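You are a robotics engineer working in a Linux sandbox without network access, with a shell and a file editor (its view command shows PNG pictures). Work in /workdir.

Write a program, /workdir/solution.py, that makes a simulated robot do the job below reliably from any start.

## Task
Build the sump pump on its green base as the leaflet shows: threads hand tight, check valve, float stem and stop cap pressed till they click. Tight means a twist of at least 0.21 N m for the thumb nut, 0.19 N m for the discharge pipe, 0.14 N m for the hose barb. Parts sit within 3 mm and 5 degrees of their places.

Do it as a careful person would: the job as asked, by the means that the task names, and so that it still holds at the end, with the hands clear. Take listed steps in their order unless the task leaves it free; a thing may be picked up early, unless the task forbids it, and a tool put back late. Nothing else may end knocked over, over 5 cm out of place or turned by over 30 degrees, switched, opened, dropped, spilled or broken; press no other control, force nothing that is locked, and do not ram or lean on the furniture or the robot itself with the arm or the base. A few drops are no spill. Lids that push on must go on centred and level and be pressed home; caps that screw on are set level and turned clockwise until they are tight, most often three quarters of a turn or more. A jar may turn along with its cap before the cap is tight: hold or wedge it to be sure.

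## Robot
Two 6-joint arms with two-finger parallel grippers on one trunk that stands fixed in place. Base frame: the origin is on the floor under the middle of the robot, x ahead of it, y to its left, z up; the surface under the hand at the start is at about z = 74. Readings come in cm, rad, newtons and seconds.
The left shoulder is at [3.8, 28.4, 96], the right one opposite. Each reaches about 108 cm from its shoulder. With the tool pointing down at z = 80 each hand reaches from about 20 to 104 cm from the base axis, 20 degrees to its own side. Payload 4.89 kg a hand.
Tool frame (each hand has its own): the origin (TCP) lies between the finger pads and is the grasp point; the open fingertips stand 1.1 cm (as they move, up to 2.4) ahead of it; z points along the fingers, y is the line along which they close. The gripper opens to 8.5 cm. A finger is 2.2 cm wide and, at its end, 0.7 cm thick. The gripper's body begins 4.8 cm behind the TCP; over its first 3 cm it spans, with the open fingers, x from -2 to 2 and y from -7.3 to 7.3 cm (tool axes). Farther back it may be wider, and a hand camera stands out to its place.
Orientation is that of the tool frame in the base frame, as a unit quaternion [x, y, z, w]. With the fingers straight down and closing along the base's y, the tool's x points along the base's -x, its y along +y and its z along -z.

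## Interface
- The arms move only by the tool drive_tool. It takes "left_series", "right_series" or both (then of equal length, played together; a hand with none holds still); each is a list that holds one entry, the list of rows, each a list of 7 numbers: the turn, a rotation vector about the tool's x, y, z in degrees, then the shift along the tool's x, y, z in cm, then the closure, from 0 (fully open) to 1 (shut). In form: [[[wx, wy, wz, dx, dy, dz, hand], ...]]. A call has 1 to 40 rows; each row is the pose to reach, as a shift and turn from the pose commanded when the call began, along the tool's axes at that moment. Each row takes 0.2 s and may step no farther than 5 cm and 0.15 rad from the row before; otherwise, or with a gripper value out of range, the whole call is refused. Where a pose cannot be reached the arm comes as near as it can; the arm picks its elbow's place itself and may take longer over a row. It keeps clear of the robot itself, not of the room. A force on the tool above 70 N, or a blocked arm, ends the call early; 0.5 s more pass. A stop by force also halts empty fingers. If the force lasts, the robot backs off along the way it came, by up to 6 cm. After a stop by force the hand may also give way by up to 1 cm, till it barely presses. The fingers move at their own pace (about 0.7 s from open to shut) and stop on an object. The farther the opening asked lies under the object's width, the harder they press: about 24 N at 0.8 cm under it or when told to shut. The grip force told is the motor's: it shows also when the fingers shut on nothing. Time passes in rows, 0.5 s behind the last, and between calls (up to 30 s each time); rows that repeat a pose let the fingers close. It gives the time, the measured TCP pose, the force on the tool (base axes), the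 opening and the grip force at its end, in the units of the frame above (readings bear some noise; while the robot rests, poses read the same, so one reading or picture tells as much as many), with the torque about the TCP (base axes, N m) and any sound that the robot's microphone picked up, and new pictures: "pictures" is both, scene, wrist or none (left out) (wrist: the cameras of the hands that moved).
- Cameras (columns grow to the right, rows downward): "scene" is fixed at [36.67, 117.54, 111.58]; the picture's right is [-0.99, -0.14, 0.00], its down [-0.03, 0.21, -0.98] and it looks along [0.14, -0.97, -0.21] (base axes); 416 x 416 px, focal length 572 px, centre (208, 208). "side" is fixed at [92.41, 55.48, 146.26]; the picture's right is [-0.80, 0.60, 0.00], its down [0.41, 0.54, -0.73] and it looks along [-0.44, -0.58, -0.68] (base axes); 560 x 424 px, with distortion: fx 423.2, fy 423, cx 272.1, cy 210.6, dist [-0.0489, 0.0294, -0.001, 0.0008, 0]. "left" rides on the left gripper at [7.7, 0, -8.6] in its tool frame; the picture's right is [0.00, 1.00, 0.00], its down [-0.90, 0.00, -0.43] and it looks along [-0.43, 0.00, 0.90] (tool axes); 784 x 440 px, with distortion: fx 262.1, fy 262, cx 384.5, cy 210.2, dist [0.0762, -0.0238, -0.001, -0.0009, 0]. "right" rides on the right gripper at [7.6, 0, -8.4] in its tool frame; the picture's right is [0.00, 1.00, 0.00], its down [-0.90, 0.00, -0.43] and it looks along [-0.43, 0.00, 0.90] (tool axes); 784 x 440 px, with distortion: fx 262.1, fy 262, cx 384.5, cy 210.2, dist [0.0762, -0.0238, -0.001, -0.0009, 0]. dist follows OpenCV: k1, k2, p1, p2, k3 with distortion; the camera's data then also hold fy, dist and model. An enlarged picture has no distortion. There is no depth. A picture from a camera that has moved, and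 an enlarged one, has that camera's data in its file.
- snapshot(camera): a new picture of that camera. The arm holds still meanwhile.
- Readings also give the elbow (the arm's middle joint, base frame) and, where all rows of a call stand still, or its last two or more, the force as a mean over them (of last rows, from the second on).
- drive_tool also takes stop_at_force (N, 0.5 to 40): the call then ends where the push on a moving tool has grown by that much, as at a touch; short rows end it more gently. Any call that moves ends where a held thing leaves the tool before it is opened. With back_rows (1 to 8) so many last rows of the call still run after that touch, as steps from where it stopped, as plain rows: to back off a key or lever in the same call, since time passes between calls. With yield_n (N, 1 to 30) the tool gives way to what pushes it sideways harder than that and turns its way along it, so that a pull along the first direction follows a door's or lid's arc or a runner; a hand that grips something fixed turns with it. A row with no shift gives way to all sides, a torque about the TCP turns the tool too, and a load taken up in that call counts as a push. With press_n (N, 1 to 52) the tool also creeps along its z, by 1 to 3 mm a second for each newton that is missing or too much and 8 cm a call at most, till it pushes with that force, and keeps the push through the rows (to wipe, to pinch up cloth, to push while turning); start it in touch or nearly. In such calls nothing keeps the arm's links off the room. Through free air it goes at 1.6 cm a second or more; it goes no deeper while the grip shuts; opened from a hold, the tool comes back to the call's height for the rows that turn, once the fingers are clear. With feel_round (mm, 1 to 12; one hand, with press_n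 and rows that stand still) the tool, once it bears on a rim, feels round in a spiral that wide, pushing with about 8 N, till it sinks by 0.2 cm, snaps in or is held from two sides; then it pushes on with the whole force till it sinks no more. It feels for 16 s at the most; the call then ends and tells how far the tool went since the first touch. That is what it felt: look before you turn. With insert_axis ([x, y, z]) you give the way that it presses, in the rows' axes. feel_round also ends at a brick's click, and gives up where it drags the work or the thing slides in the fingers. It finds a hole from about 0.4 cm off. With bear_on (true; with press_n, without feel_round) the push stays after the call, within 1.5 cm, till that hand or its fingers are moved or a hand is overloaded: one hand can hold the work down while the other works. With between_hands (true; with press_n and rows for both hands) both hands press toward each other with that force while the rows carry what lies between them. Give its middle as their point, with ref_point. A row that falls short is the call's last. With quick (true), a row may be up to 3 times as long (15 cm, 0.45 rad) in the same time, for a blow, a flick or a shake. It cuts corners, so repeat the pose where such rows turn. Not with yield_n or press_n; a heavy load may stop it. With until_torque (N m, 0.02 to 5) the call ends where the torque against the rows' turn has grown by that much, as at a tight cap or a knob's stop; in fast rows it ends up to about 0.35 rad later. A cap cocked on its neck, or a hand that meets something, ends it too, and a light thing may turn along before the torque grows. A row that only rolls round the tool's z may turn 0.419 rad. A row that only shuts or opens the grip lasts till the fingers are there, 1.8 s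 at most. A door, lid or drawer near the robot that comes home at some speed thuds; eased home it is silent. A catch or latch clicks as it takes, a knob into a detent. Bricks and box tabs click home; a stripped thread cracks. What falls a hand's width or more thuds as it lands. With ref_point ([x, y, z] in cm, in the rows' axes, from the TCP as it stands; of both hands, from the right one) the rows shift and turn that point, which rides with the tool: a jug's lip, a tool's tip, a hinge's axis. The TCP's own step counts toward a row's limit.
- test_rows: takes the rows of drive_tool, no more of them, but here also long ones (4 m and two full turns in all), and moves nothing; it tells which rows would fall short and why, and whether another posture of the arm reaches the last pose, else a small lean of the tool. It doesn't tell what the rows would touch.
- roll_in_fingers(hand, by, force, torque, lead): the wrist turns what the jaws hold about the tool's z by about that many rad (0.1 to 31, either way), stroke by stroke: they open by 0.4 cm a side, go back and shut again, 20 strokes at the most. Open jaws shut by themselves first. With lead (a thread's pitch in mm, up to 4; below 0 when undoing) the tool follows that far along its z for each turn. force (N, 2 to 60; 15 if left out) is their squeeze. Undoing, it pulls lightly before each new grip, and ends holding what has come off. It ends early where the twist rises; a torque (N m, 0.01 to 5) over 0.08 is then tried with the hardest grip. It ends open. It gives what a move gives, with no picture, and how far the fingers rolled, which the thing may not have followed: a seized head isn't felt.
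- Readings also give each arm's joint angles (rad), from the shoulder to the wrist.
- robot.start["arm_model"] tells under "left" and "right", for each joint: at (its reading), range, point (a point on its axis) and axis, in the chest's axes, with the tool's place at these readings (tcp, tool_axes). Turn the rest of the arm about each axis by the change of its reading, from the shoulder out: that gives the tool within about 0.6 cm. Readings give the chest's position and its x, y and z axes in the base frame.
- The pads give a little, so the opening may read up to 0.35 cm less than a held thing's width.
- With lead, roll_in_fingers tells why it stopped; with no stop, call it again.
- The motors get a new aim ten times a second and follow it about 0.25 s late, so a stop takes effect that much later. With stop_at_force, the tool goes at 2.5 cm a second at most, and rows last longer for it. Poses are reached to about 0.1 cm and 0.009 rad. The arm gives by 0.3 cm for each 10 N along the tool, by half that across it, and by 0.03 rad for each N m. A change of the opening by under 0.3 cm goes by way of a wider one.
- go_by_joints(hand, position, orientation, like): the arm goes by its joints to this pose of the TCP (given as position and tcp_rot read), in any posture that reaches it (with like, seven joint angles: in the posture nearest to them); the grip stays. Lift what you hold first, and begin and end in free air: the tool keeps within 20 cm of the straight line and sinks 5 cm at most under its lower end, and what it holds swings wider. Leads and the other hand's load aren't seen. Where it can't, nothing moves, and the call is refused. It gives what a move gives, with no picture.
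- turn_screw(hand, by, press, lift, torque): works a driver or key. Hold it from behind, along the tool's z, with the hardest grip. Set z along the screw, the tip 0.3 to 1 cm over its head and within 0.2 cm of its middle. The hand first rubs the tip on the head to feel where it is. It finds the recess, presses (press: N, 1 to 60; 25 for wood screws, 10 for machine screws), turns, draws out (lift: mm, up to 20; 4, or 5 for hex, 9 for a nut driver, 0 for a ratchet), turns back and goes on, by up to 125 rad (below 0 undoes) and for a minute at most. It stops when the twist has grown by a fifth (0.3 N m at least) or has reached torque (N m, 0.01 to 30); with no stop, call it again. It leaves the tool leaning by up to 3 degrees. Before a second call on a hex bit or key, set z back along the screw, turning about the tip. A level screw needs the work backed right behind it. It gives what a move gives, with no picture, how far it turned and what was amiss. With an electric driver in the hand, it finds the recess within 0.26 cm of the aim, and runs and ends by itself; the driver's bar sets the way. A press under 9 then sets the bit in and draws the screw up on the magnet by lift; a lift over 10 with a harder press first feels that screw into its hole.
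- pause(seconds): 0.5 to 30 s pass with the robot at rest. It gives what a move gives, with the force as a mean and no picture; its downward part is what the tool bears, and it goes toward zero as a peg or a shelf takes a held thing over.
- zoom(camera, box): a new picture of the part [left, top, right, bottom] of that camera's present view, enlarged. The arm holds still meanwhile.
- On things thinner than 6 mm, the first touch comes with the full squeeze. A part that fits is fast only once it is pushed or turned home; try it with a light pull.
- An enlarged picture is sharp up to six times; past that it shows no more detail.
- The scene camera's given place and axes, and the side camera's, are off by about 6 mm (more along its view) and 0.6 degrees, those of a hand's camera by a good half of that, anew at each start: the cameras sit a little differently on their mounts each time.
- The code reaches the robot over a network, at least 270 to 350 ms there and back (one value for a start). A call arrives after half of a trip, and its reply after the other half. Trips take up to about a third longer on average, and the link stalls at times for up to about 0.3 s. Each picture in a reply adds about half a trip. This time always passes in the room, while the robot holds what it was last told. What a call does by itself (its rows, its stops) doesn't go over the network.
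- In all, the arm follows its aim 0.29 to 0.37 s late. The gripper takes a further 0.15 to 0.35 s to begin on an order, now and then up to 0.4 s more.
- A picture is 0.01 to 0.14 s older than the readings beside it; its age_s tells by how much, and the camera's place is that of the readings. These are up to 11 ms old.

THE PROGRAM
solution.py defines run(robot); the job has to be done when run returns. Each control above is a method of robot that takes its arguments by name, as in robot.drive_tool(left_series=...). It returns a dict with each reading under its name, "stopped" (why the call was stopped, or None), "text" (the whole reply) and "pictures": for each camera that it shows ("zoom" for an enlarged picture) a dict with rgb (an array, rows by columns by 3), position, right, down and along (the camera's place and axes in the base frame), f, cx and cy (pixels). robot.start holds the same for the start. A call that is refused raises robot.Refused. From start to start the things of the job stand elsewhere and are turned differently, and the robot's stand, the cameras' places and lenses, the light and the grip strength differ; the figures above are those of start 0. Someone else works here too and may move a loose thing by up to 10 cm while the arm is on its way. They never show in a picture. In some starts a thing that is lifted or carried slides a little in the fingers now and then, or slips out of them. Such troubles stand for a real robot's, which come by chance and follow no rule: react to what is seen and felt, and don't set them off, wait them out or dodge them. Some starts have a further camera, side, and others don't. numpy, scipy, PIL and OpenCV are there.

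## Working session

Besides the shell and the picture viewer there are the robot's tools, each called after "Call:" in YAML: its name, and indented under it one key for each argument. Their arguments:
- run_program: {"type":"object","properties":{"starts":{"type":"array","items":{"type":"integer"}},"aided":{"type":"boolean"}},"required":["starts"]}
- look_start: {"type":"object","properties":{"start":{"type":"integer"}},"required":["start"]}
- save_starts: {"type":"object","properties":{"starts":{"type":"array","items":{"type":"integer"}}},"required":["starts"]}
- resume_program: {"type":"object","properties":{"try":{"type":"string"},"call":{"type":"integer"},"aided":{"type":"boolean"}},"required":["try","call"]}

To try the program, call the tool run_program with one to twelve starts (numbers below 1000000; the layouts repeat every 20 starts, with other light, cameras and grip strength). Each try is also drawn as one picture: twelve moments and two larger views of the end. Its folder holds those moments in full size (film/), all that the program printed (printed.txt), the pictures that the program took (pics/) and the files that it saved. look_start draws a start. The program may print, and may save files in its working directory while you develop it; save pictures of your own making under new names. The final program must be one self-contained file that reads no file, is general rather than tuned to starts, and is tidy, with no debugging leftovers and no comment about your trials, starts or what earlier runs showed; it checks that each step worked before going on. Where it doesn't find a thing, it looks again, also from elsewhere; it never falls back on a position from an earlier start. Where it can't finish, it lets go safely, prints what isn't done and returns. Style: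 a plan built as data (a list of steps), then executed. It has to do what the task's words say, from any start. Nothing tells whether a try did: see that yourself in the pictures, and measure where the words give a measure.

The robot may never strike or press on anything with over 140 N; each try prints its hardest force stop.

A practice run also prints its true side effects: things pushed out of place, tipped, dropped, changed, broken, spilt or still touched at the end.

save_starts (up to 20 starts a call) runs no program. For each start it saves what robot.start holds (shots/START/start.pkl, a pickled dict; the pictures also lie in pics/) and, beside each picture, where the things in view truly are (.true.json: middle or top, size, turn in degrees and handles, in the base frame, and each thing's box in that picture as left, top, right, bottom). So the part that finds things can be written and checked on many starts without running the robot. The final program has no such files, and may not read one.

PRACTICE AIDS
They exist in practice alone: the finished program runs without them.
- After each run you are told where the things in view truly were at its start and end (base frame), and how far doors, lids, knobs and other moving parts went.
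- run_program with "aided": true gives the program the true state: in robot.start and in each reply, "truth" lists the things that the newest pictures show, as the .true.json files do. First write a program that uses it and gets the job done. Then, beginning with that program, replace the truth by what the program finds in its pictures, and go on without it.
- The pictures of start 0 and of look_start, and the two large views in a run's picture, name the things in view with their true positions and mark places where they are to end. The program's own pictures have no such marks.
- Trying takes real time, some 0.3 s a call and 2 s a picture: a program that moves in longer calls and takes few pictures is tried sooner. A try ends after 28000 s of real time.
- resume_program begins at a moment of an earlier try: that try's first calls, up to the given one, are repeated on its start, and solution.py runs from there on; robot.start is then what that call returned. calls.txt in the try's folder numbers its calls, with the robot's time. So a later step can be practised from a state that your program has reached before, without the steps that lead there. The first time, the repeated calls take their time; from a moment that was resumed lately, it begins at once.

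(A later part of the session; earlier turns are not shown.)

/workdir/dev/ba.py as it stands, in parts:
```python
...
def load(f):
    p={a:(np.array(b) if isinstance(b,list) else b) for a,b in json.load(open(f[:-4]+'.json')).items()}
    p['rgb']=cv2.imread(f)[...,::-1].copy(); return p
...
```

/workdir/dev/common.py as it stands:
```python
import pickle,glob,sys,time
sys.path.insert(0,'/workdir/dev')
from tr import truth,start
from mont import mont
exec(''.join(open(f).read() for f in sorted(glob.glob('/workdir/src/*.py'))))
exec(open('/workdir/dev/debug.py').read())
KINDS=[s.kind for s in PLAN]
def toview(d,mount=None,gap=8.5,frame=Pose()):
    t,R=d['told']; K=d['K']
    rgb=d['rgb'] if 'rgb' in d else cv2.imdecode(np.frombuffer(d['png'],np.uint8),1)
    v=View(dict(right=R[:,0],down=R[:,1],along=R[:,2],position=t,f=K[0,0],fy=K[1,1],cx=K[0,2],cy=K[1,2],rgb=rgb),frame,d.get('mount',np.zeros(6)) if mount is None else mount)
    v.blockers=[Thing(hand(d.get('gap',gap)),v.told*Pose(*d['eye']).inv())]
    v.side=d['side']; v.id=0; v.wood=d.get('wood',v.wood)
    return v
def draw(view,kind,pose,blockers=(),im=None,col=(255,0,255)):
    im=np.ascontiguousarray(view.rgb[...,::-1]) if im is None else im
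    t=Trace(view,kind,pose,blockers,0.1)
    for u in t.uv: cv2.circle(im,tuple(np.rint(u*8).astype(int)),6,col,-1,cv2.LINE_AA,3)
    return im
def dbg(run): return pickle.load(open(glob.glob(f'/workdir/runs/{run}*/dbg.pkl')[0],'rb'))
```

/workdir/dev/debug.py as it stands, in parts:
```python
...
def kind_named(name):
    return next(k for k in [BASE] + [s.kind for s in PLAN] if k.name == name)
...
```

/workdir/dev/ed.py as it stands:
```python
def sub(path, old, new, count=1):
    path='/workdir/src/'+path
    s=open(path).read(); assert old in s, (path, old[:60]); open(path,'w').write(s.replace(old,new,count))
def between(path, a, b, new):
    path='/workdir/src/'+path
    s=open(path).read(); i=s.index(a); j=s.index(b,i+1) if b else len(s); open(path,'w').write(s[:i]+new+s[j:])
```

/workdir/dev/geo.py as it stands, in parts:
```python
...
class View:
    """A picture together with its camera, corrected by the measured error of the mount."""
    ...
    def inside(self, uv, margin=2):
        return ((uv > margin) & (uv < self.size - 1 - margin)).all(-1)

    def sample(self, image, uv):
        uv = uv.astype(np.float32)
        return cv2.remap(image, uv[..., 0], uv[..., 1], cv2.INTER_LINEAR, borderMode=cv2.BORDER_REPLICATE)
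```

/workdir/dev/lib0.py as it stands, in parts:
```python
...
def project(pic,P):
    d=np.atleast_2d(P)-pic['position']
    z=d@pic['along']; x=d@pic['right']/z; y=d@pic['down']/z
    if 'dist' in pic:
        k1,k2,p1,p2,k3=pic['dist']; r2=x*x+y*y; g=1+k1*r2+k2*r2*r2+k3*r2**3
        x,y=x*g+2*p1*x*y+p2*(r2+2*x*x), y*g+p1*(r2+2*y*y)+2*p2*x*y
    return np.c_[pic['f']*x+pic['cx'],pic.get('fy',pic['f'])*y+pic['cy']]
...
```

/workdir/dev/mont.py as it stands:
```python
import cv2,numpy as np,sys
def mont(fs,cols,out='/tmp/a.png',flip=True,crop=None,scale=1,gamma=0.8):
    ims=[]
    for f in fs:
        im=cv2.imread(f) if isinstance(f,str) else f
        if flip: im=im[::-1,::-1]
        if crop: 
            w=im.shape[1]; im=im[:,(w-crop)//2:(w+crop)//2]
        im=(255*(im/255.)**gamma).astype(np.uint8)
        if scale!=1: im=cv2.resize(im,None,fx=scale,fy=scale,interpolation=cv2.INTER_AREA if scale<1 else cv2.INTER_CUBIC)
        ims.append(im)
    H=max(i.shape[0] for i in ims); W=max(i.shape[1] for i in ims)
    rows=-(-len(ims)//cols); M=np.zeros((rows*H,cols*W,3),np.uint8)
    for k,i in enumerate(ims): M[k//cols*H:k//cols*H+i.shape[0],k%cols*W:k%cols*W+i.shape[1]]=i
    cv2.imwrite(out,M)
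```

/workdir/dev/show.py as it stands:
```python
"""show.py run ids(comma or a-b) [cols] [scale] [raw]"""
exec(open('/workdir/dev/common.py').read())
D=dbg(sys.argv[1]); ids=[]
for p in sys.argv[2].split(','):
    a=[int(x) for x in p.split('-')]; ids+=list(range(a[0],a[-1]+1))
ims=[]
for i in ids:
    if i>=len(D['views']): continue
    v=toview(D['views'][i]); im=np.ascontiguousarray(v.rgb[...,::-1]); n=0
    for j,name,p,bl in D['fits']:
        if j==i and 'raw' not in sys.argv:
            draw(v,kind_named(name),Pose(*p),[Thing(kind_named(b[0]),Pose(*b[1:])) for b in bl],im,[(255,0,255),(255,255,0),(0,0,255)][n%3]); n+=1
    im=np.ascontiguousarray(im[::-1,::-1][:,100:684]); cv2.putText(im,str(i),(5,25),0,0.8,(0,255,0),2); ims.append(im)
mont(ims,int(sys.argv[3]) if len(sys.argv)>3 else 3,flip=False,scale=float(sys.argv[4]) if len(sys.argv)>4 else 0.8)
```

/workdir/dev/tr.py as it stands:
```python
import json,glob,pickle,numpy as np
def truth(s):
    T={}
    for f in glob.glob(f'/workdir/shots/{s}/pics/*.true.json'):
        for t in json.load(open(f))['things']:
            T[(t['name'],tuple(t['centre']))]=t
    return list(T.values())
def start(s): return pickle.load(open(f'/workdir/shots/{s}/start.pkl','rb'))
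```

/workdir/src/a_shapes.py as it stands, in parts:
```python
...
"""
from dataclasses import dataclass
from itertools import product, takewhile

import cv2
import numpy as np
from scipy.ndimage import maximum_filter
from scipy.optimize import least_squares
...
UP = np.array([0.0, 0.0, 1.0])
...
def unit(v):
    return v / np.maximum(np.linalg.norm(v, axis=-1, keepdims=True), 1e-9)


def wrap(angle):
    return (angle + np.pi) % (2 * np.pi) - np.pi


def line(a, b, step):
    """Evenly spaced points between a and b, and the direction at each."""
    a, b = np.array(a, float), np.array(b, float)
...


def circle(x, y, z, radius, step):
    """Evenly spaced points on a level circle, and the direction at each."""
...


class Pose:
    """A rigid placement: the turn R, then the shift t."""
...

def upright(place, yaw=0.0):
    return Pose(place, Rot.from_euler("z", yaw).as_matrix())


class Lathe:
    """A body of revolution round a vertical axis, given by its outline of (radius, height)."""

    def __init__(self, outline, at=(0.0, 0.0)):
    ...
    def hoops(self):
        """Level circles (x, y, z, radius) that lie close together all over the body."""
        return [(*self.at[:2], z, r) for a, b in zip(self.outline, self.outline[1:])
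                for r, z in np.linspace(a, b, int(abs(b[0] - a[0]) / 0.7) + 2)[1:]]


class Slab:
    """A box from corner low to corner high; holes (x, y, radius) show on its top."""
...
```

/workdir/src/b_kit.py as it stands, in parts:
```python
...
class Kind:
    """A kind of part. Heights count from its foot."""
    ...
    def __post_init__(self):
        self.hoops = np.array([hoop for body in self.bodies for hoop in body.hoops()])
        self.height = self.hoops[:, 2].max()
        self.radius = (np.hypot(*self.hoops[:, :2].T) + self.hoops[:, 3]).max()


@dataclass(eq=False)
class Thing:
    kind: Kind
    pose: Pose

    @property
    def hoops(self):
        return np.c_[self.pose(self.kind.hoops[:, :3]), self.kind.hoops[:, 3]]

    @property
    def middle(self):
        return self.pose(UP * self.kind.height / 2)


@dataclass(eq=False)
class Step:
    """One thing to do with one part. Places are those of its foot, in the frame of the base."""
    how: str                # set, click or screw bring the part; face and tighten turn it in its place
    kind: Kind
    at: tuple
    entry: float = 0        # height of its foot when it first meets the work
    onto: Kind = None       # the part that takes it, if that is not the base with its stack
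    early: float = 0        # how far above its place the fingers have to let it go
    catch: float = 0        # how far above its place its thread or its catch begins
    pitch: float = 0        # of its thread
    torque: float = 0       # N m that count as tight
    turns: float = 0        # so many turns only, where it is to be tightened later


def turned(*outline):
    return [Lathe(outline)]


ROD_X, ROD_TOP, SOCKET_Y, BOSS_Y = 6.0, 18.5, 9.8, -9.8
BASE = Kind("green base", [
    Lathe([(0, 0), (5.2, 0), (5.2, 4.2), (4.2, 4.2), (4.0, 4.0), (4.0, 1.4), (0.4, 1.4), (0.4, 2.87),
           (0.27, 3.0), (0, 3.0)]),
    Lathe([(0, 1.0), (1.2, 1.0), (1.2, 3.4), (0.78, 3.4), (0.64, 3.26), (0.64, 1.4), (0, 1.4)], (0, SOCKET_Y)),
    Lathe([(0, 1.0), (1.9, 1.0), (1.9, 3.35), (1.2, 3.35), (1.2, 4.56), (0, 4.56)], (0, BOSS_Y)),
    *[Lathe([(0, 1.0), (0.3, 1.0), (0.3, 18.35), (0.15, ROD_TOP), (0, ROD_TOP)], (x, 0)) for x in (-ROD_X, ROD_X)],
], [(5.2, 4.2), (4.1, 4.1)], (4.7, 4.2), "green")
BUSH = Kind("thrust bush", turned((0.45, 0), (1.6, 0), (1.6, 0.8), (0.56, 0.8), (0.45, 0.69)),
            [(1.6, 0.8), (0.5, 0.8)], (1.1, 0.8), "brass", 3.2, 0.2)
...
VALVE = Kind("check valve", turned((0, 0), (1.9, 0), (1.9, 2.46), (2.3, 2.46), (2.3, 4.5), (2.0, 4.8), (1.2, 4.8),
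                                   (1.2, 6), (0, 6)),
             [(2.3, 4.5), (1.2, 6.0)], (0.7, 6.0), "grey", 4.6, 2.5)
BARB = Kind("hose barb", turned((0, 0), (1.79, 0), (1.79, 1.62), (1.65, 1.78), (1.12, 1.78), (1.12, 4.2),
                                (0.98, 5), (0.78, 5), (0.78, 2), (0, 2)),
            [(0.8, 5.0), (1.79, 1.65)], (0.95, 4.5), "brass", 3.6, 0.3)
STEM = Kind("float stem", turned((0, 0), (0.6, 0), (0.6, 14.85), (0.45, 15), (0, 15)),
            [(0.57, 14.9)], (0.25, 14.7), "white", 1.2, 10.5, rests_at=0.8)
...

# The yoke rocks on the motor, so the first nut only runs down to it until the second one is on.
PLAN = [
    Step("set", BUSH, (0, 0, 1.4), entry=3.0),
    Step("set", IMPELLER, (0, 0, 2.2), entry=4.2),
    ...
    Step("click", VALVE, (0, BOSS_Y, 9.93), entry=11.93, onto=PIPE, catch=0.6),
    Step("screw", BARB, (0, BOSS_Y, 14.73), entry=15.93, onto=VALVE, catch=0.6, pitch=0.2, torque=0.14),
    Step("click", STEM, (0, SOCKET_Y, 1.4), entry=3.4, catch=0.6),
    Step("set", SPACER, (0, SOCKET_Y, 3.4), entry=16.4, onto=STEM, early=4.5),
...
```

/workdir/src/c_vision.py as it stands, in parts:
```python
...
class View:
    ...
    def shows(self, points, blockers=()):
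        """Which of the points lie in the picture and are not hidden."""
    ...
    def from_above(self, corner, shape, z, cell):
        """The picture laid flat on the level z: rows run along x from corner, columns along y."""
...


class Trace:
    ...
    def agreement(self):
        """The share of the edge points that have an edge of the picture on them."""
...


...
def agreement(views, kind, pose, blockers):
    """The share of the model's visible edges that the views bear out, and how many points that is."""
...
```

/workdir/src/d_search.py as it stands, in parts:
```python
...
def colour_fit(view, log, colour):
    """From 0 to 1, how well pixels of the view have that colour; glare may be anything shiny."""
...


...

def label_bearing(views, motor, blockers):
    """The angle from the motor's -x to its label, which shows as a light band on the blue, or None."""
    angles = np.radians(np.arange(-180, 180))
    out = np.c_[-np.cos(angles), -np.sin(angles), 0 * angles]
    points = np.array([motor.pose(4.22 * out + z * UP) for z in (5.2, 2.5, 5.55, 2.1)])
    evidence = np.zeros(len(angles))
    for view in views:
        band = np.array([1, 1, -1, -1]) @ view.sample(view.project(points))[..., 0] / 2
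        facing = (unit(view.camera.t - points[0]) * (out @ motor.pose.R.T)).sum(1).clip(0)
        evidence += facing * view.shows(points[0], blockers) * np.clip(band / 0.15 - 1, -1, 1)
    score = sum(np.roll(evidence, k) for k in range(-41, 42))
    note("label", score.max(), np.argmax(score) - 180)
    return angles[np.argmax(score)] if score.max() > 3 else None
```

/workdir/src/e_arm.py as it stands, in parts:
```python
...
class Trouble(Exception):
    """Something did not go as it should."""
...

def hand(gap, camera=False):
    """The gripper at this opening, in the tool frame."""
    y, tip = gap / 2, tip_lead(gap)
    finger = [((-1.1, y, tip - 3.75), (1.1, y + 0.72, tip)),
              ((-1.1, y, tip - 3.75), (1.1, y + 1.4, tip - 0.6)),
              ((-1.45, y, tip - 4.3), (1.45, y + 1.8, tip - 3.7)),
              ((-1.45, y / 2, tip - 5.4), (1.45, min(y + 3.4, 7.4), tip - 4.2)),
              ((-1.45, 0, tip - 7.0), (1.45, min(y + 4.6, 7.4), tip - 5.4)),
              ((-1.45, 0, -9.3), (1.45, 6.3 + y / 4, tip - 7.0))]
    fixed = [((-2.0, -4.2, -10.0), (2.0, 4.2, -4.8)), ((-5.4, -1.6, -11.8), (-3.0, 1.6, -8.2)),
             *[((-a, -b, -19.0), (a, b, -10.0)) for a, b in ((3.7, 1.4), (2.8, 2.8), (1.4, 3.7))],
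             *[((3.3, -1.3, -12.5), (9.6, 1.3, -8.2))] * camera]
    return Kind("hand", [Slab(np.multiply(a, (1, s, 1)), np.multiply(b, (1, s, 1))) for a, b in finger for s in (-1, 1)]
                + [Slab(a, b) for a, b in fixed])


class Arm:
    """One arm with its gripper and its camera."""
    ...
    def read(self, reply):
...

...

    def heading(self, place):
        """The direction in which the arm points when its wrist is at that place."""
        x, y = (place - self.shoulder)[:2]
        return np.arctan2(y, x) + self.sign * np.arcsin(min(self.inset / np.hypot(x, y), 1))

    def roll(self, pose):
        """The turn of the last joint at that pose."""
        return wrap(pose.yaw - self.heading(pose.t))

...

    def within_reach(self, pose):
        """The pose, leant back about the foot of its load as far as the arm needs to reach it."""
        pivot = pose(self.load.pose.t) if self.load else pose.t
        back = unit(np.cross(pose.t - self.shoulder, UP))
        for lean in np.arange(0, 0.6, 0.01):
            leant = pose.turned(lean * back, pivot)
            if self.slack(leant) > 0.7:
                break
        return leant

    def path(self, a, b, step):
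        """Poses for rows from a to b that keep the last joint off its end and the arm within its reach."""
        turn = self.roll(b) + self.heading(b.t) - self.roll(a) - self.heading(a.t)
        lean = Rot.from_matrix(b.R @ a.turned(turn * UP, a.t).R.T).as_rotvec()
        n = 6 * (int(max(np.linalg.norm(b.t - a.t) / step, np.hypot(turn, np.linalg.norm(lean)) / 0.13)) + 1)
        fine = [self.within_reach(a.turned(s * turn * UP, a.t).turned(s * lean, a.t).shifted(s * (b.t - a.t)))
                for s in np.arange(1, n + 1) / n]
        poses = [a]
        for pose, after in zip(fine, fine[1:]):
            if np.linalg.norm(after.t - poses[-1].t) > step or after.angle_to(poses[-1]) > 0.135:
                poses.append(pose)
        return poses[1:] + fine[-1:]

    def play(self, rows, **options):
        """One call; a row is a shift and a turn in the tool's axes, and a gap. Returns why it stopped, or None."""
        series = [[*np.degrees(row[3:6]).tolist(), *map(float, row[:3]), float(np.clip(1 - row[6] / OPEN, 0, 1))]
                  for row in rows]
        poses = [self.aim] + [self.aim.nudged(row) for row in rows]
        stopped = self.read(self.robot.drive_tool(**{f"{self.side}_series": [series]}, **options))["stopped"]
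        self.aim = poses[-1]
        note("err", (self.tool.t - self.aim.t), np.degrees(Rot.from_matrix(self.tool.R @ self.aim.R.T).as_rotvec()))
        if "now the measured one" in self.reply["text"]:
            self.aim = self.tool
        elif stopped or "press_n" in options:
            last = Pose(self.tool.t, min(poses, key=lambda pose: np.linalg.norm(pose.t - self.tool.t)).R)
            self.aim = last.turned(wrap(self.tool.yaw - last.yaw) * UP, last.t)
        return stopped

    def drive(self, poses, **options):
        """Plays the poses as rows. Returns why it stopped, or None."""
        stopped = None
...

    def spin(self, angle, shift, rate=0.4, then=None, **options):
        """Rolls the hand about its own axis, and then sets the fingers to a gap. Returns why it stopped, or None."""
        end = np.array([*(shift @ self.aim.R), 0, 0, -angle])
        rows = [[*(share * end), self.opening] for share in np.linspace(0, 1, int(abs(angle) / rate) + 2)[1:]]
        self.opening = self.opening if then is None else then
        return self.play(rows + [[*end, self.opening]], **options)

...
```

View /workdir/runs/020_start32/film.png

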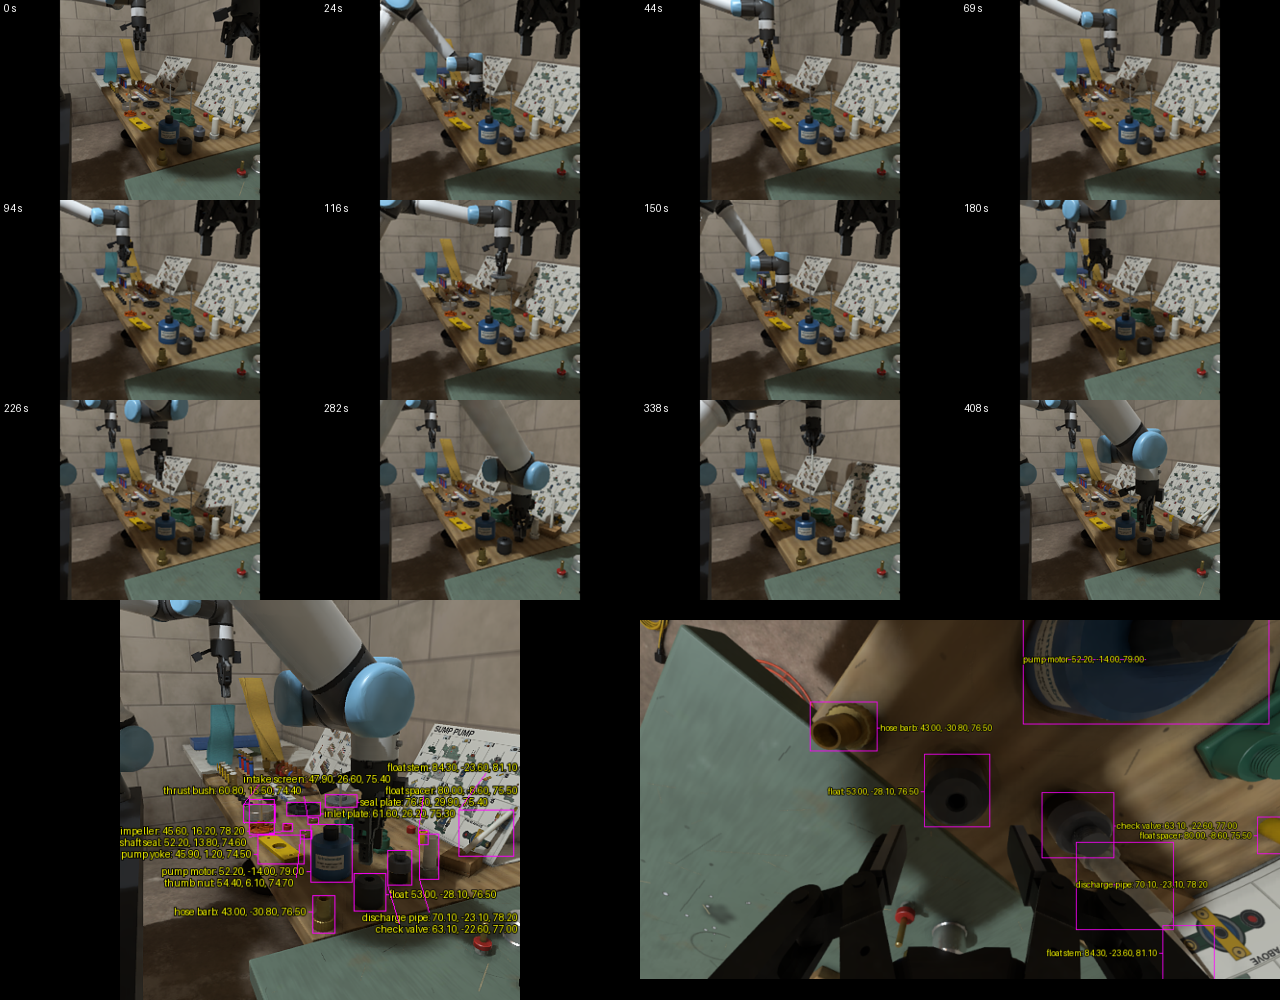

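```bash
cd /workdir; grep -h "TROUBLE" runs/01*/printed.txt | sort | uniq -c; python3 - <<'E'
exec(open('/workdir/dev/common.py').read())
for r in ('018_start0','018_start21','019_start22'):
    D=dbg(r); print(r,[(i,v['step']) for i,v in enumerate(D['views']) if v['step'] in (12,13,14)][:20], len(D['views']))
D=dbg('019_start22')
st=D['states'][0]
stem=[t for t in st['loose'] if t[0]=='float stem'][0]; p=stem[1][0]
ims=[]
for r in ('019_start22','019_start25','018_start21'):
  D=dbg(r); st=D['states'][min(D['states'])]; p=[t for t in st['loose'] if t[0]=='float stem'][0][1][0]
  for i,d in enumerate(D['views'][:16]):
    v=toview(d)
    if v.side=='right' and v.inside(v.project(p),60) and len(ims)<6:
        f=v.from_above(p[:2]-6,(240,240),74+2.5,0.05); im=np.ascontiguousarray((np.exp(f)-15).clip(0,255).astype(np.uint8)[...,::-1]); im=cv2.resize(im,None,fx=1.5,fy=1.5)
        for k in range(0,360,30): cv2.line(im,(k,0),(k,8),(0,255,0)); cv2.line(im,(0,k),(8,k),(0,255,0))
        ims.append(im)
mont(ims,3,flip=False,scale=1)
E
```

```text
      1     TROUBLE the fingers did not shut on the hose barb
      1     TROUBLE the fingers did not shut on the seal plate
      3     TROUBLE the fingers did not shut on the thrust bush
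      1     TROUBLE the fingers met something on their way down to the hose barb
      2     TROUBLE the hose barb was not where it had been
      1     TROUBLE the inlet plate was not where it had been
      4     TROUBLE the label of the motor is not to be seen
      1     TROUBLE the left arm was stopped: stopped in row 10 (left hand): the held thing left the tool; the commanded pose is now the measured one
      1     TROUBLE the right arm was stopped: stopped in row 6 (right hand): the force on the tool passed its limit at 104 N (the readings are from after the stop); the commanded pose is now the measured one
      1     TROUBLE the right arm was stopped: stopped in row 6 (right hand): the force on the tool passed its limit at 70 N (the readings are from after the stop); the commanded pose is now the measured one
      1     TROUBLE the right arm was stopped: stopped in row 6 (right hand): the force on the tool passed its limit at 78 N (the readings are from after the stop); the commanded pose is now the measured one
      1     TROUBLE the right arm was stopped: stopped in row 6 (right hand): the force on the tool passed its limit at 97 N (the readings are from after the stop); the commanded pose is now the measured one
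      1     TROUBLE the seal plate was not where it had been
      1     TROUBLE the thrust bush was not where it had been
018_start0 [(14, 12), (15, 12), (16, 12), (17, 12), (18, 12), (19, 12), (20, 13), (21, 13), (22, 13), (23, 13), (24, 13), (25, 13), (26, 14), (27, 14), (28, 14), (29, 14), (30, 14), (31, 14), (32, 14)] 33
018_start21 [(14, 12), (15, 12), (16, 12), (17, 12), (18, 12), (19, 12), (20, 13), (21, 13), (22, 13), (23, 13), (24, 13), (25, 13), (26, 14), (27, 14), (28, 14), (29, 14), (30, 14), (31, 14), (32, 14), (33, 14)] 37
019_start22 [] 69
```

View /tmp/a.png

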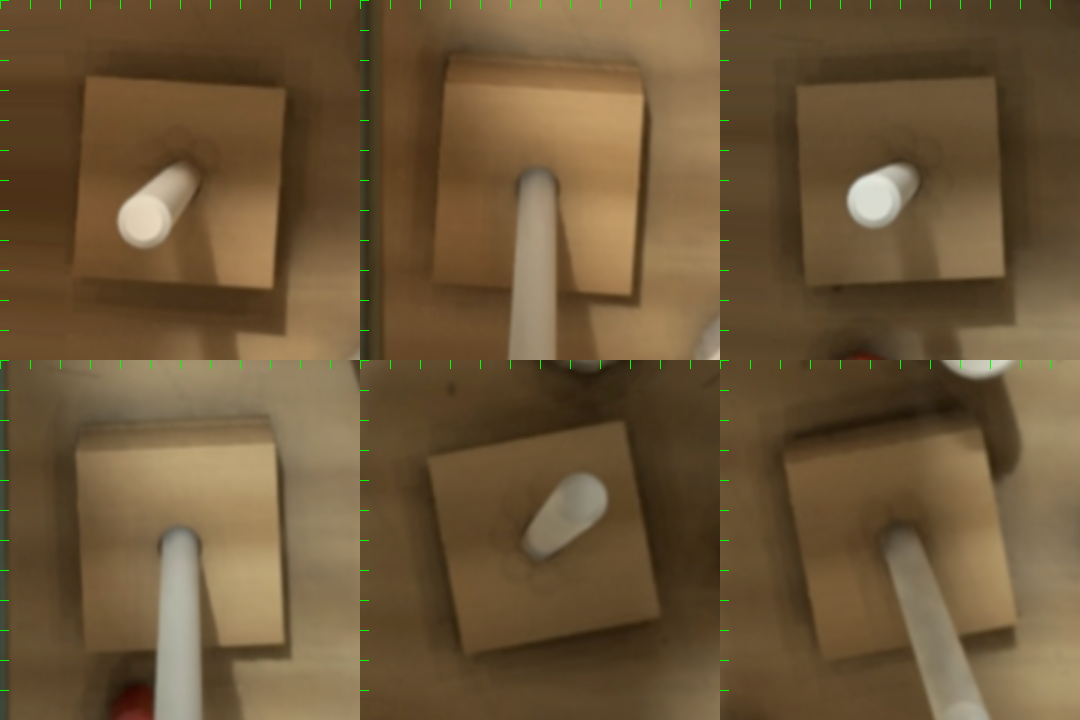

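```bash
cd /workdir; cat > /tmp/t.py <<'E'
exec(open('/workdir/dev/common.py').read())
for r in ('019_start22','019_start25','018_start21'):
    D=dbg(r); st=D['states'][min(D['states'])]; p=[t for t in st['loose'] if t[0]=='float stem'][0][1][0]
    vs=[toview(d) for d in D['views'][:14]]; vs=[v for v in vs if v.side=='right' and v.inside(v.project(p),30)]
    res=[]
    for a in (3.1,3.2,3.3,3.4):
        for h in (2.4,2.6,2.8,3.0,3.2,3.4):
            k=Kind('b',[Slab((-a,-a,0),(a,a,h))])
            res.append(max((round(agreement(vs,k,upright((p[0],p[1],74),np.radians(y)),[])[0],2),a,h,y) for y in range(-20,20,2)))
    print(len(vs),sorted(res)[-3:])
E
python3 /tmp/t.py; python3 dev/show.py 018_start21 27-32 3 0.7 raw
```

```text
2 [(0.63, 3.3, 3.4, -4), (0.73, 3.3, 3.2, -4), (0.81, 3.3, 3.0, -4)]
2 [(0.8, 3.3, 2.8, 2), (0.83, 3.3, 3.2, 2), (0.96, 3.3, 3.0, 2)]
2 [(0.61, 3.3, 3.4, 10), (0.64, 3.3, 2.8, 10), (0.64, 3.3, 3.0, 10)]
```

View /tmp/a.png

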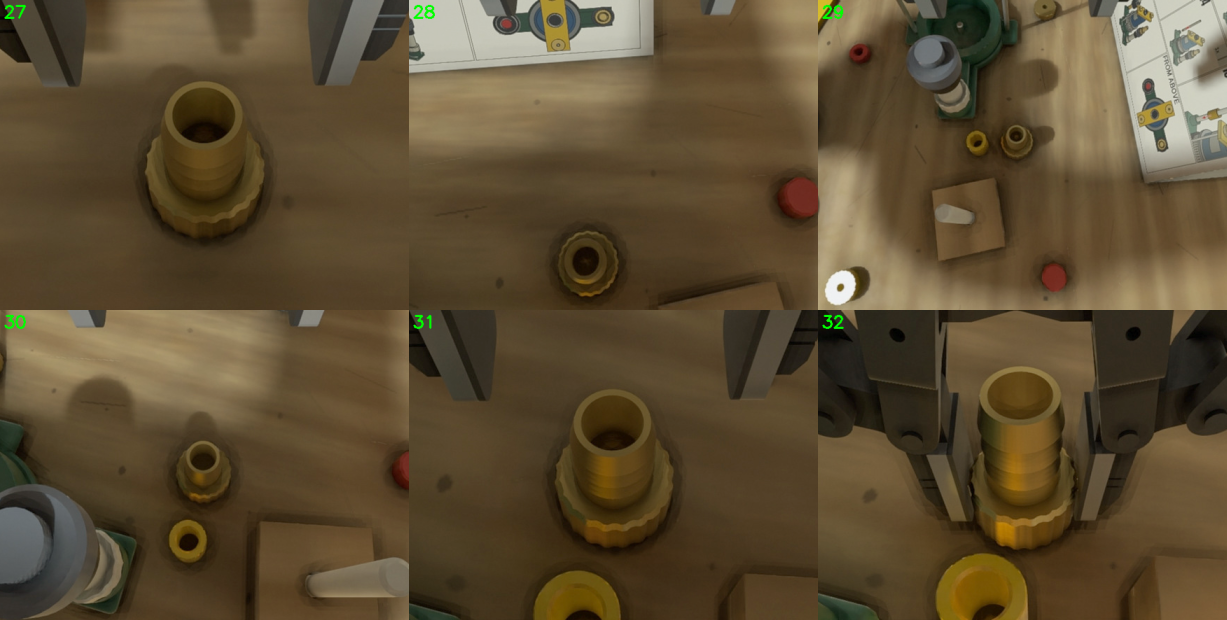

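```bash
cd /workdir; cp -r src /tmp/src_old; cat > /tmp/e.py <<'E'
exec(open('dev/ed.py').read())
sub('a_shapes.py','''from dataclasses import dataclass
from itertools import product, takewhile
''','''from collections import Counter
from dataclasses import dataclass, replace
from itertools import product, takewhile
''')
sub('a_shapes.py','from scipy.ndimage import maximum_filter','from scipy.ndimage import gaussian_filter, map_coordinates, maximum_filter')
sub('a_shapes.py','''def upright(place, yaw=0.0):
    return Pose(place, Rot.from_euler("z", yaw).as_matrix())
''','''def upright(place, yaw=0.0):
    return Pose(place, Rot.from_euler("z", yaw).as_matrix())


def tipped(angle):
    return Pose(R=Rot.from_euler("y", angle).as_matrix())
''')
between('a_shapes.py','''    def hoops(self):
        """Points (x, y, z, 0)''',None,'''    def hoops(self):
        """Points (x, y, z, 0) that lie close together on its face of greatest z and its two faces across x."""
        xs, ys, zs = (np.linspace(a, b, int((b - a) / 0.9) + 2) for a, b in zip(self.low, self.high))
        return [(x, y, z, 0) for x, y, z in product(xs, ys, zs) if z == zs[-1] or x in xs[[0, -1]]]


def clearance(points, hoops):
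    """The least distance of the points from the hoops, with all that lies under these counted as solid."""
    across = cdist(points[:, :2], hoops[:, :2]) - hoops[:, 3]
    return np.sqrt((across ** 2 + np.maximum(points[:, 2:] - hoops[:, 2], 0) ** 2).min())


def headroom(points, hoops, margin):
    """How far the points have to rise to pass over the hoops with that margin."""
    near = abs(cdist(points[:, :2], hoops[:, :2]) - hoops[:, 3]) < margin
    return (near * (hoops[:, 2] + margin - points[:, 2:])).max()


def straight_hoop(point, away):
    """A hoop so wide that it is a straight line through the point; its middle lies in the direction away."""
    return (*np.add(point, np.multiply(away, 1e4)), 1e4)


''')
sub('b_kit.py','''        self.radius = (np.hypot(*self.hoops[:, :2].T) + self.hoops[:, 3]).max()
''','''        self.radius = (np.hypot(*self.hoops[:, :2].T) + self.hoops[:, 3]).max()
        self.points = np.vstack([circle(*hoop, 0.9)[0] if hoop[3] else hoop[:3] for hoop in self.hoops])
''')
sub('b_kit.py','''    @property
    def hoops(self):
        return np.c_''','''    @property
    def points(self):
        return self.pose(self.kind.points)

    @property
    def hoops(self):
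        if self.pose.tilt > 0.1:
            return np.pad(self.points, ((0, 0), (0, 1)))
        return np.c_''')
sub('b_kit.py','''    onto: Kind = None       # the part that takes it, if that is not the base with its stack
''','''    onto: Kind = None       # the part that takes it, if that is not the base; it is held for tightening
''')
sub('b_kit.py','''    turns: float = 0        # so many turns only, where it is to be tightened later
''','''    turns: float = 0        # so many turns only, where it is to be tightened later
    tilt: float = 0         # of a part that is put aside on the bench
''')
sub('b_kit.py','''"brass", 3.6, 0.3)
STEM''','''"brass", 2.2, 2.3)
BLOCK = Kind("block of the float stem", [Slab((-3.3, -3.3, 0), (3.3, 3.3, 3.0))])
STEM''')
sub('b_kit.py','''# The yoke rocks on the motor, so the first nut only runs down to it until the second one is on.
''','''# The yoke rocks on the motor, so the first nut only runs down to it until the second one is on.
# The valve can turn on the pipe, so the other hand holds it while the barb is tightened.
''')
sub('b_kit.py','''catch=0.6, pitch=0.2, torque=0.14),
''','''catch=0.6, pitch=0.2, torque=0.14, turns=2.7),
    Step("tighten", BARB, (0, BOSS_Y, 14.73), onto=VALVE, pitch=0.2, torque=0.14),
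''')
sub('e_arm.py','''    def roll(self, pose):''','''    def wrist_at(self, pose):
        """The middles of the three housings of the wrist at that pose, from the tool back to the forearm."""
        outer = pose.t - self.wrist[1] * pose.R[:, 2]
        heading = self.heading(outer)
        across = np.array([-np.sin(heading), np.cos(heading), 0])
        middle = outer - self.wrist[0] * unit(np.cross(pose.R[:, 2], across))
        return np.array([outer, middle, middle + self.sign * self.inset * across])

    def roll(self, pose):''')
between('e_arm.py','''        return wrap(pose.yaw - self.heading(pose.t))''','    def within_reach','''        outer, middle, _ = self.wrist_at(pose)
        x, y, _ = (middle - outer) @ pose.R
        return np.arctan2(y, x)

    def slack(self, pose):
        """By how much the arm could still stretch at that pose."""
        return self.links - np.linalg.norm(self.wrist_at(pose)[2] - self.shoulder)

''')
sub('e_arm.py','''        turn = self.roll(b) + self.heading(b.t) - self.roll(a) - self.heading(a.t)
''','''        turn = self.roll(b) + self.heading(b.t) - self.roll(a) - self.heading(a.t)
        turn += wrap(b.yaw - a.yaw - turn)
''')
sub('e_arm.py','''            self.aim = last.turned(wrap(self.tool.yaw - last.yaw) * UP, last.t)
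''','''            self.aim = last.turned(wrap(self.tool.yaw - last.yaw) * UP, last.t)
        if self.load and ("left the tool" in str(stopped) or self.gap < self.load.kind.width - 0.7):
            lost, self.load = self.load, None
            raise Trouble(f"the {lost.kind.name} slipped out of the fingers")
''')
sub('e_arm.py','''    def heading(self, place):''','''    @property
    def outline(self):
        """Points all over the hand and its load, in the tool frame."""
        return np.vstack([hand(self.gap, camera=True).points, *([self.load.points] if self.load else [])])

    def heading(self, place):''')
sub('e_arm.py','''    def spin(self''','''    def bear_down(self, force, rows, **options):
        """Pushes straight down with that force."""
        self.drive([self.aim] * rows, press_n=force, insert_axis=(-UP @ self.aim.R).tolist(), **options)

    def spin(self''')
E
python3 /tmp/e.py; python3 - <<'E'
exec(open('/workdir/dev/common.py').read())
import timeit
print(len(hand(3,True).points), timeit.timeit(lambda: hand(3,True),number=5)/5)
for k in dict.fromkeys(KINDS+[BASE,BLOCK]): print(k.name,len(k.hoops),len(k.points),end='; ')
class R: pass
r=R(); r.start=start(0)
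for s in ('left','right'):
    a=Arm(r,s); print(a.roll(a.tool),a.slack(a.tool),a.wrist_at(a.tool))
E
```

```text
1742 0.024242607400083216
thrust bush 6 96; impeller 15 244; inlet plate 17 430; intake screen 3 93; seal plate 21 462; shaft seal 4 64; pump motor 18 329; pump yoke 154 154; thumb nut 6 96; discharge pipe 10 145; check valve 12 177; hose barb 12 177; float stem 4 49; float spacer 4 64; float 9 148; stop cap 6 81; green base 46 796; block of the float stem 153 153; 0.15724618574178803 25.9016345195784 [[ 59.18  20.01 127.62]
 [ 49.31  21.58 127.62]
 [ 51.41  34.81 127.62]]
0.21892168357943492 26.316071127546472 [[ 61.63 -40.63 129.61]
 [ 51.87 -38.46 129.61]
 [ 48.96 -51.55 129.61]]
```

```bash
cd /workdir; cat > /tmp/t.py <<'E'
exec(open('/workdir/dev/common.py').read())
L=pickle.load(open('dev/layouts.pkl','rb'))
ims=[]
for s in range(20):
    st=start(s); b=np.array(L[s][0])
    acc=None
    for side in ('right','left'):
        v=View(st['pictures'][side],Pose(),np.zeros(6))
        f=v.from_above(b+(-34,-50),(280,400),74,0.25); im=(np.exp(f)-15).clip(0,255).astype(np.uint8)
        if acc is None: acc=im.copy()
        else: acc[:,200:]=im[:,200:]
    im=np.ascontiguousarray(acc[::-1,::-1,::-1])
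    for dx in (18,25): cv2.line(im,(0,280-(34+dx)*4),(400,280-(34+dx)*4),(0,255,0))
    for dy in (-36,-20,20,36): cv2.line(im,(200-dy*4,0),(200-dy*4,280),(0,255,0))
    cv2.putText(im,str(s),(5,25),0,0.8,(0,255,255),2)
    ims.append(im)
mont(ims,4,flip=False,scale=0.95)
E
python3 /tmp/t.py
```

```text
(no output)
```

View /tmp/a.png

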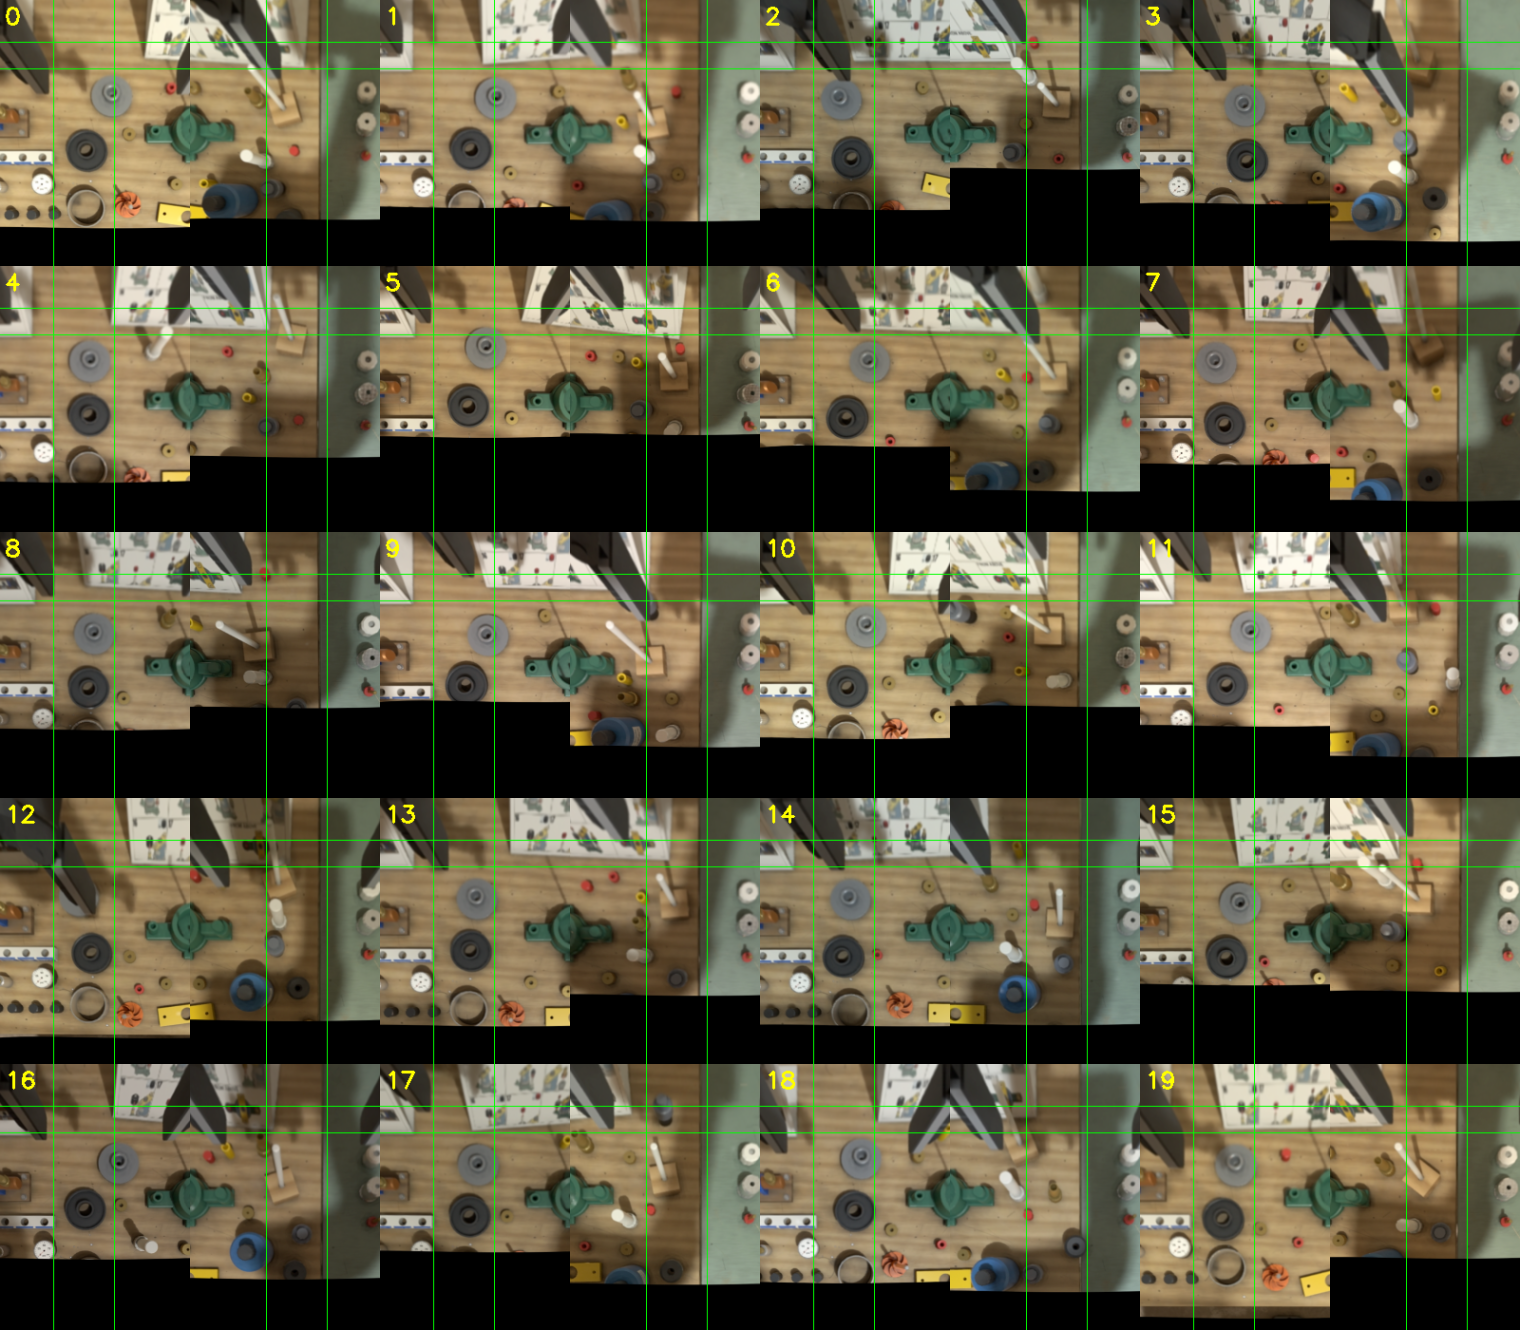

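```bash
cd /workdir; cat > /tmp/e.py <<'E'
exec(open('dev/ed.py').read())
sub('a_shapes.py','''int(abs(b[0] - a[0]) / 0.7) + 2)[1:]]''','''int(np.hypot(*(b - a)) / 0.9) + 2)[1:]]''')
sub('a_shapes.py','''        return [(x, y, z, 0) for x, y, z in product(xs, ys, zs) if z == zs[-1] or x in xs[[0, -1]]]''',
'''        return [(x, y, z, 0) for x, y, z in product(xs, ys, zs) if z == zs[-1] or x in (xs[0], xs[-1])]''')
between('a_shapes.py','def clearance(','def straight_hoop','''def gaps(points, hoops, limit):
    """How far each point lies beside and above each hoop; hoops that are surely beyond the limit are left out."""
    middle = points[:, :2].mean(0)
    reach = np.linalg.norm(points[:, :2] - middle, axis=1).max() + limit
    hoops = hoops[(abs(np.linalg.norm(hoops[:, :2] - middle, axis=1) - hoops[:, 3]) < reach)
                  & (hoops[:, 2] > points[:, 2].min() - limit)]
    points = points[points[:, 2] < hoops[:, 2].max(initial=0) + limit]
    return abs(cdist(points[:, :2], hoops[:, :2]) - hoops[:, 3]), points[:, 2:] - hoops[:, 2]


def clearance(points, hoops, limit):
    """The least distance, up to the limit, of the points from the hoops and from all that lies under these."""
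    beside, above = gaps(points, hoops, limit)
    return np.sqrt((beside ** 2 + np.maximum(above, 0) ** 2).min(initial=limit ** 2))


def headroom(points, hoops, margin):
    """How far the points have to rise to pass over the hoops with that margin."""
    beside, above = gaps(points, hoops, margin)
    return margin - above[beside < margin].min(initial=margin)


''')
sub('b_kit.py','''BUSH = Kind(''','''LEAFLET = Kind("leaflet", [Slab((0, -21, 0), (0, 21, 29.7))], colour="pale")
BUSH = Kind(''')
sub('b_kit.py','''np.array([hoop for body in self.bodies for hoop in body.hoops()])''','''np.unique([hoop for body in self.bodies for hoop in body.hoops()], axis=0)''')
sub('d_search.py','''def label_bearing(''','''def leaflet_in(views, base, blockers):
    """The leaflet, which leans away behind the base: its foot has paper behind it and none before it."""
    grid = np.mgrid[10:36:0.5, -44:44:0.5, 0:1].reshape(3, -1).T
    paper = np.zeros(len(grid))
    for view in views:
        fit = colour_fit(view, view.sample(view.project(base(grid))[None])[0], LEAFLET.colour)
        paper += view.shows(base(grid), blockers) * (fit - 0.4)
    paper = paper.clip(-0.4, 0.6).reshape(52, -1)
    strip = np.mgrid[0.5:3:0.5, -21:21.1:1, 0:1].reshape(3, -1).T

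    def contrast(foot):
        behind, before = (map_coordinates(paper, (foot(side * strip)[:, :2] - grid[0, :2]).T * 2, order=1) for side in (1, -1))
        return behind.mean() - 0.5 * before.mean()

    feet = product(np.arange(15, 28, 0.5), range(-16, 17), np.radians(range(-12, 13, 2)))
    return Thing(LEAFLET, base * max((upright((x, y, 0), yaw) for x, y, yaw in feet), key=contrast) * tipped(0.5))


def block_in(views, stem):
    """The block in which the stem stands."""
    poses = [upright(stem.pose.t - STEM.rests_at * UP, yaw) for yaw in np.radians(range(-45, 45, 3))]
    return Thing(BLOCK, max(poses, key=lambda pose: agreement(views, BLOCK, pose, [stem])[0]))


def label_bearing(''')
sub('e_arm.py','''def hand(gap, camera=False):''','''@cache
def hand(gap, camera=False):''')
sub('a_shapes.py','from itertools','from functools import cache\nfrom itertools')
E
python3 /tmp/e.py; cat > /tmp/t.py <<'E'
exec(open('/workdir/dev/common.py').read())
ims=[]
for r in ('019_start22','019_start25','019_start28','018_start21','018_start0','017_start0'):
    D=dbg(r); st=D['states'][min(D['states'])]
    T = lambda t: Thing(kind_named(t[0]), Pose(*t[1]))
    loose=[T(t) for t in st['loose']]; base=T(st['base'])
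    if len(D['views'])<14 or D['views'][13]['step']!=-1: continue
    vs=[toview(D['views'][i]) for i in (0,5,6,7,12,13)]
    t0=time.time(); lf=leaflet_in(vs,base.pose,loose); bl=block_in(vs,[t for t in loose if t.kind is STEM][0]); print(r,lf.pose.t-base.pose.t,np.degrees(lf.pose.yaw),np.degrees(bl.pose.yaw),time.time()-t0)
    for v in (vs[1],vs[4]):
        im=np.ascontiguousarray(v.rgb[...,::-1])
        for u in v.project(lf.points[::7]): cv2.circle(im,tuple(np.rint(u).astype(int)),1,(255,0,255),-1)
        draw(v,BLOCK,bl.pose,[],im); ims.append(im)
mont(ims,2,flip=False,scale=0.7)
E
python3 /tmp/t.py
```

```text
019_start22 [19.01  3.96  0.  ] -0.10762201948531601 -3.0000000000000004 3.196622371673584
019_start25 [18.03 -7.93  0.  ] -5.788678193887955 3.0000000000000004 2.542194366455078
019_start28 [19.5   5.02  0.  ] -3.9459122232580954 6.000000000000001 2.5961484909057617
018_start21 [19.5   1.97  0.  ] 3.906890960055181 12.0 2.6954751014709473
018_start0 [18.56 -8.88  0.  ] -1.6307003012673327 12.0 2.191452980041504
017_start0 [18.55 -8.9   0.  ] -1.7016627210112691 18.0 2.0986082553863525
```

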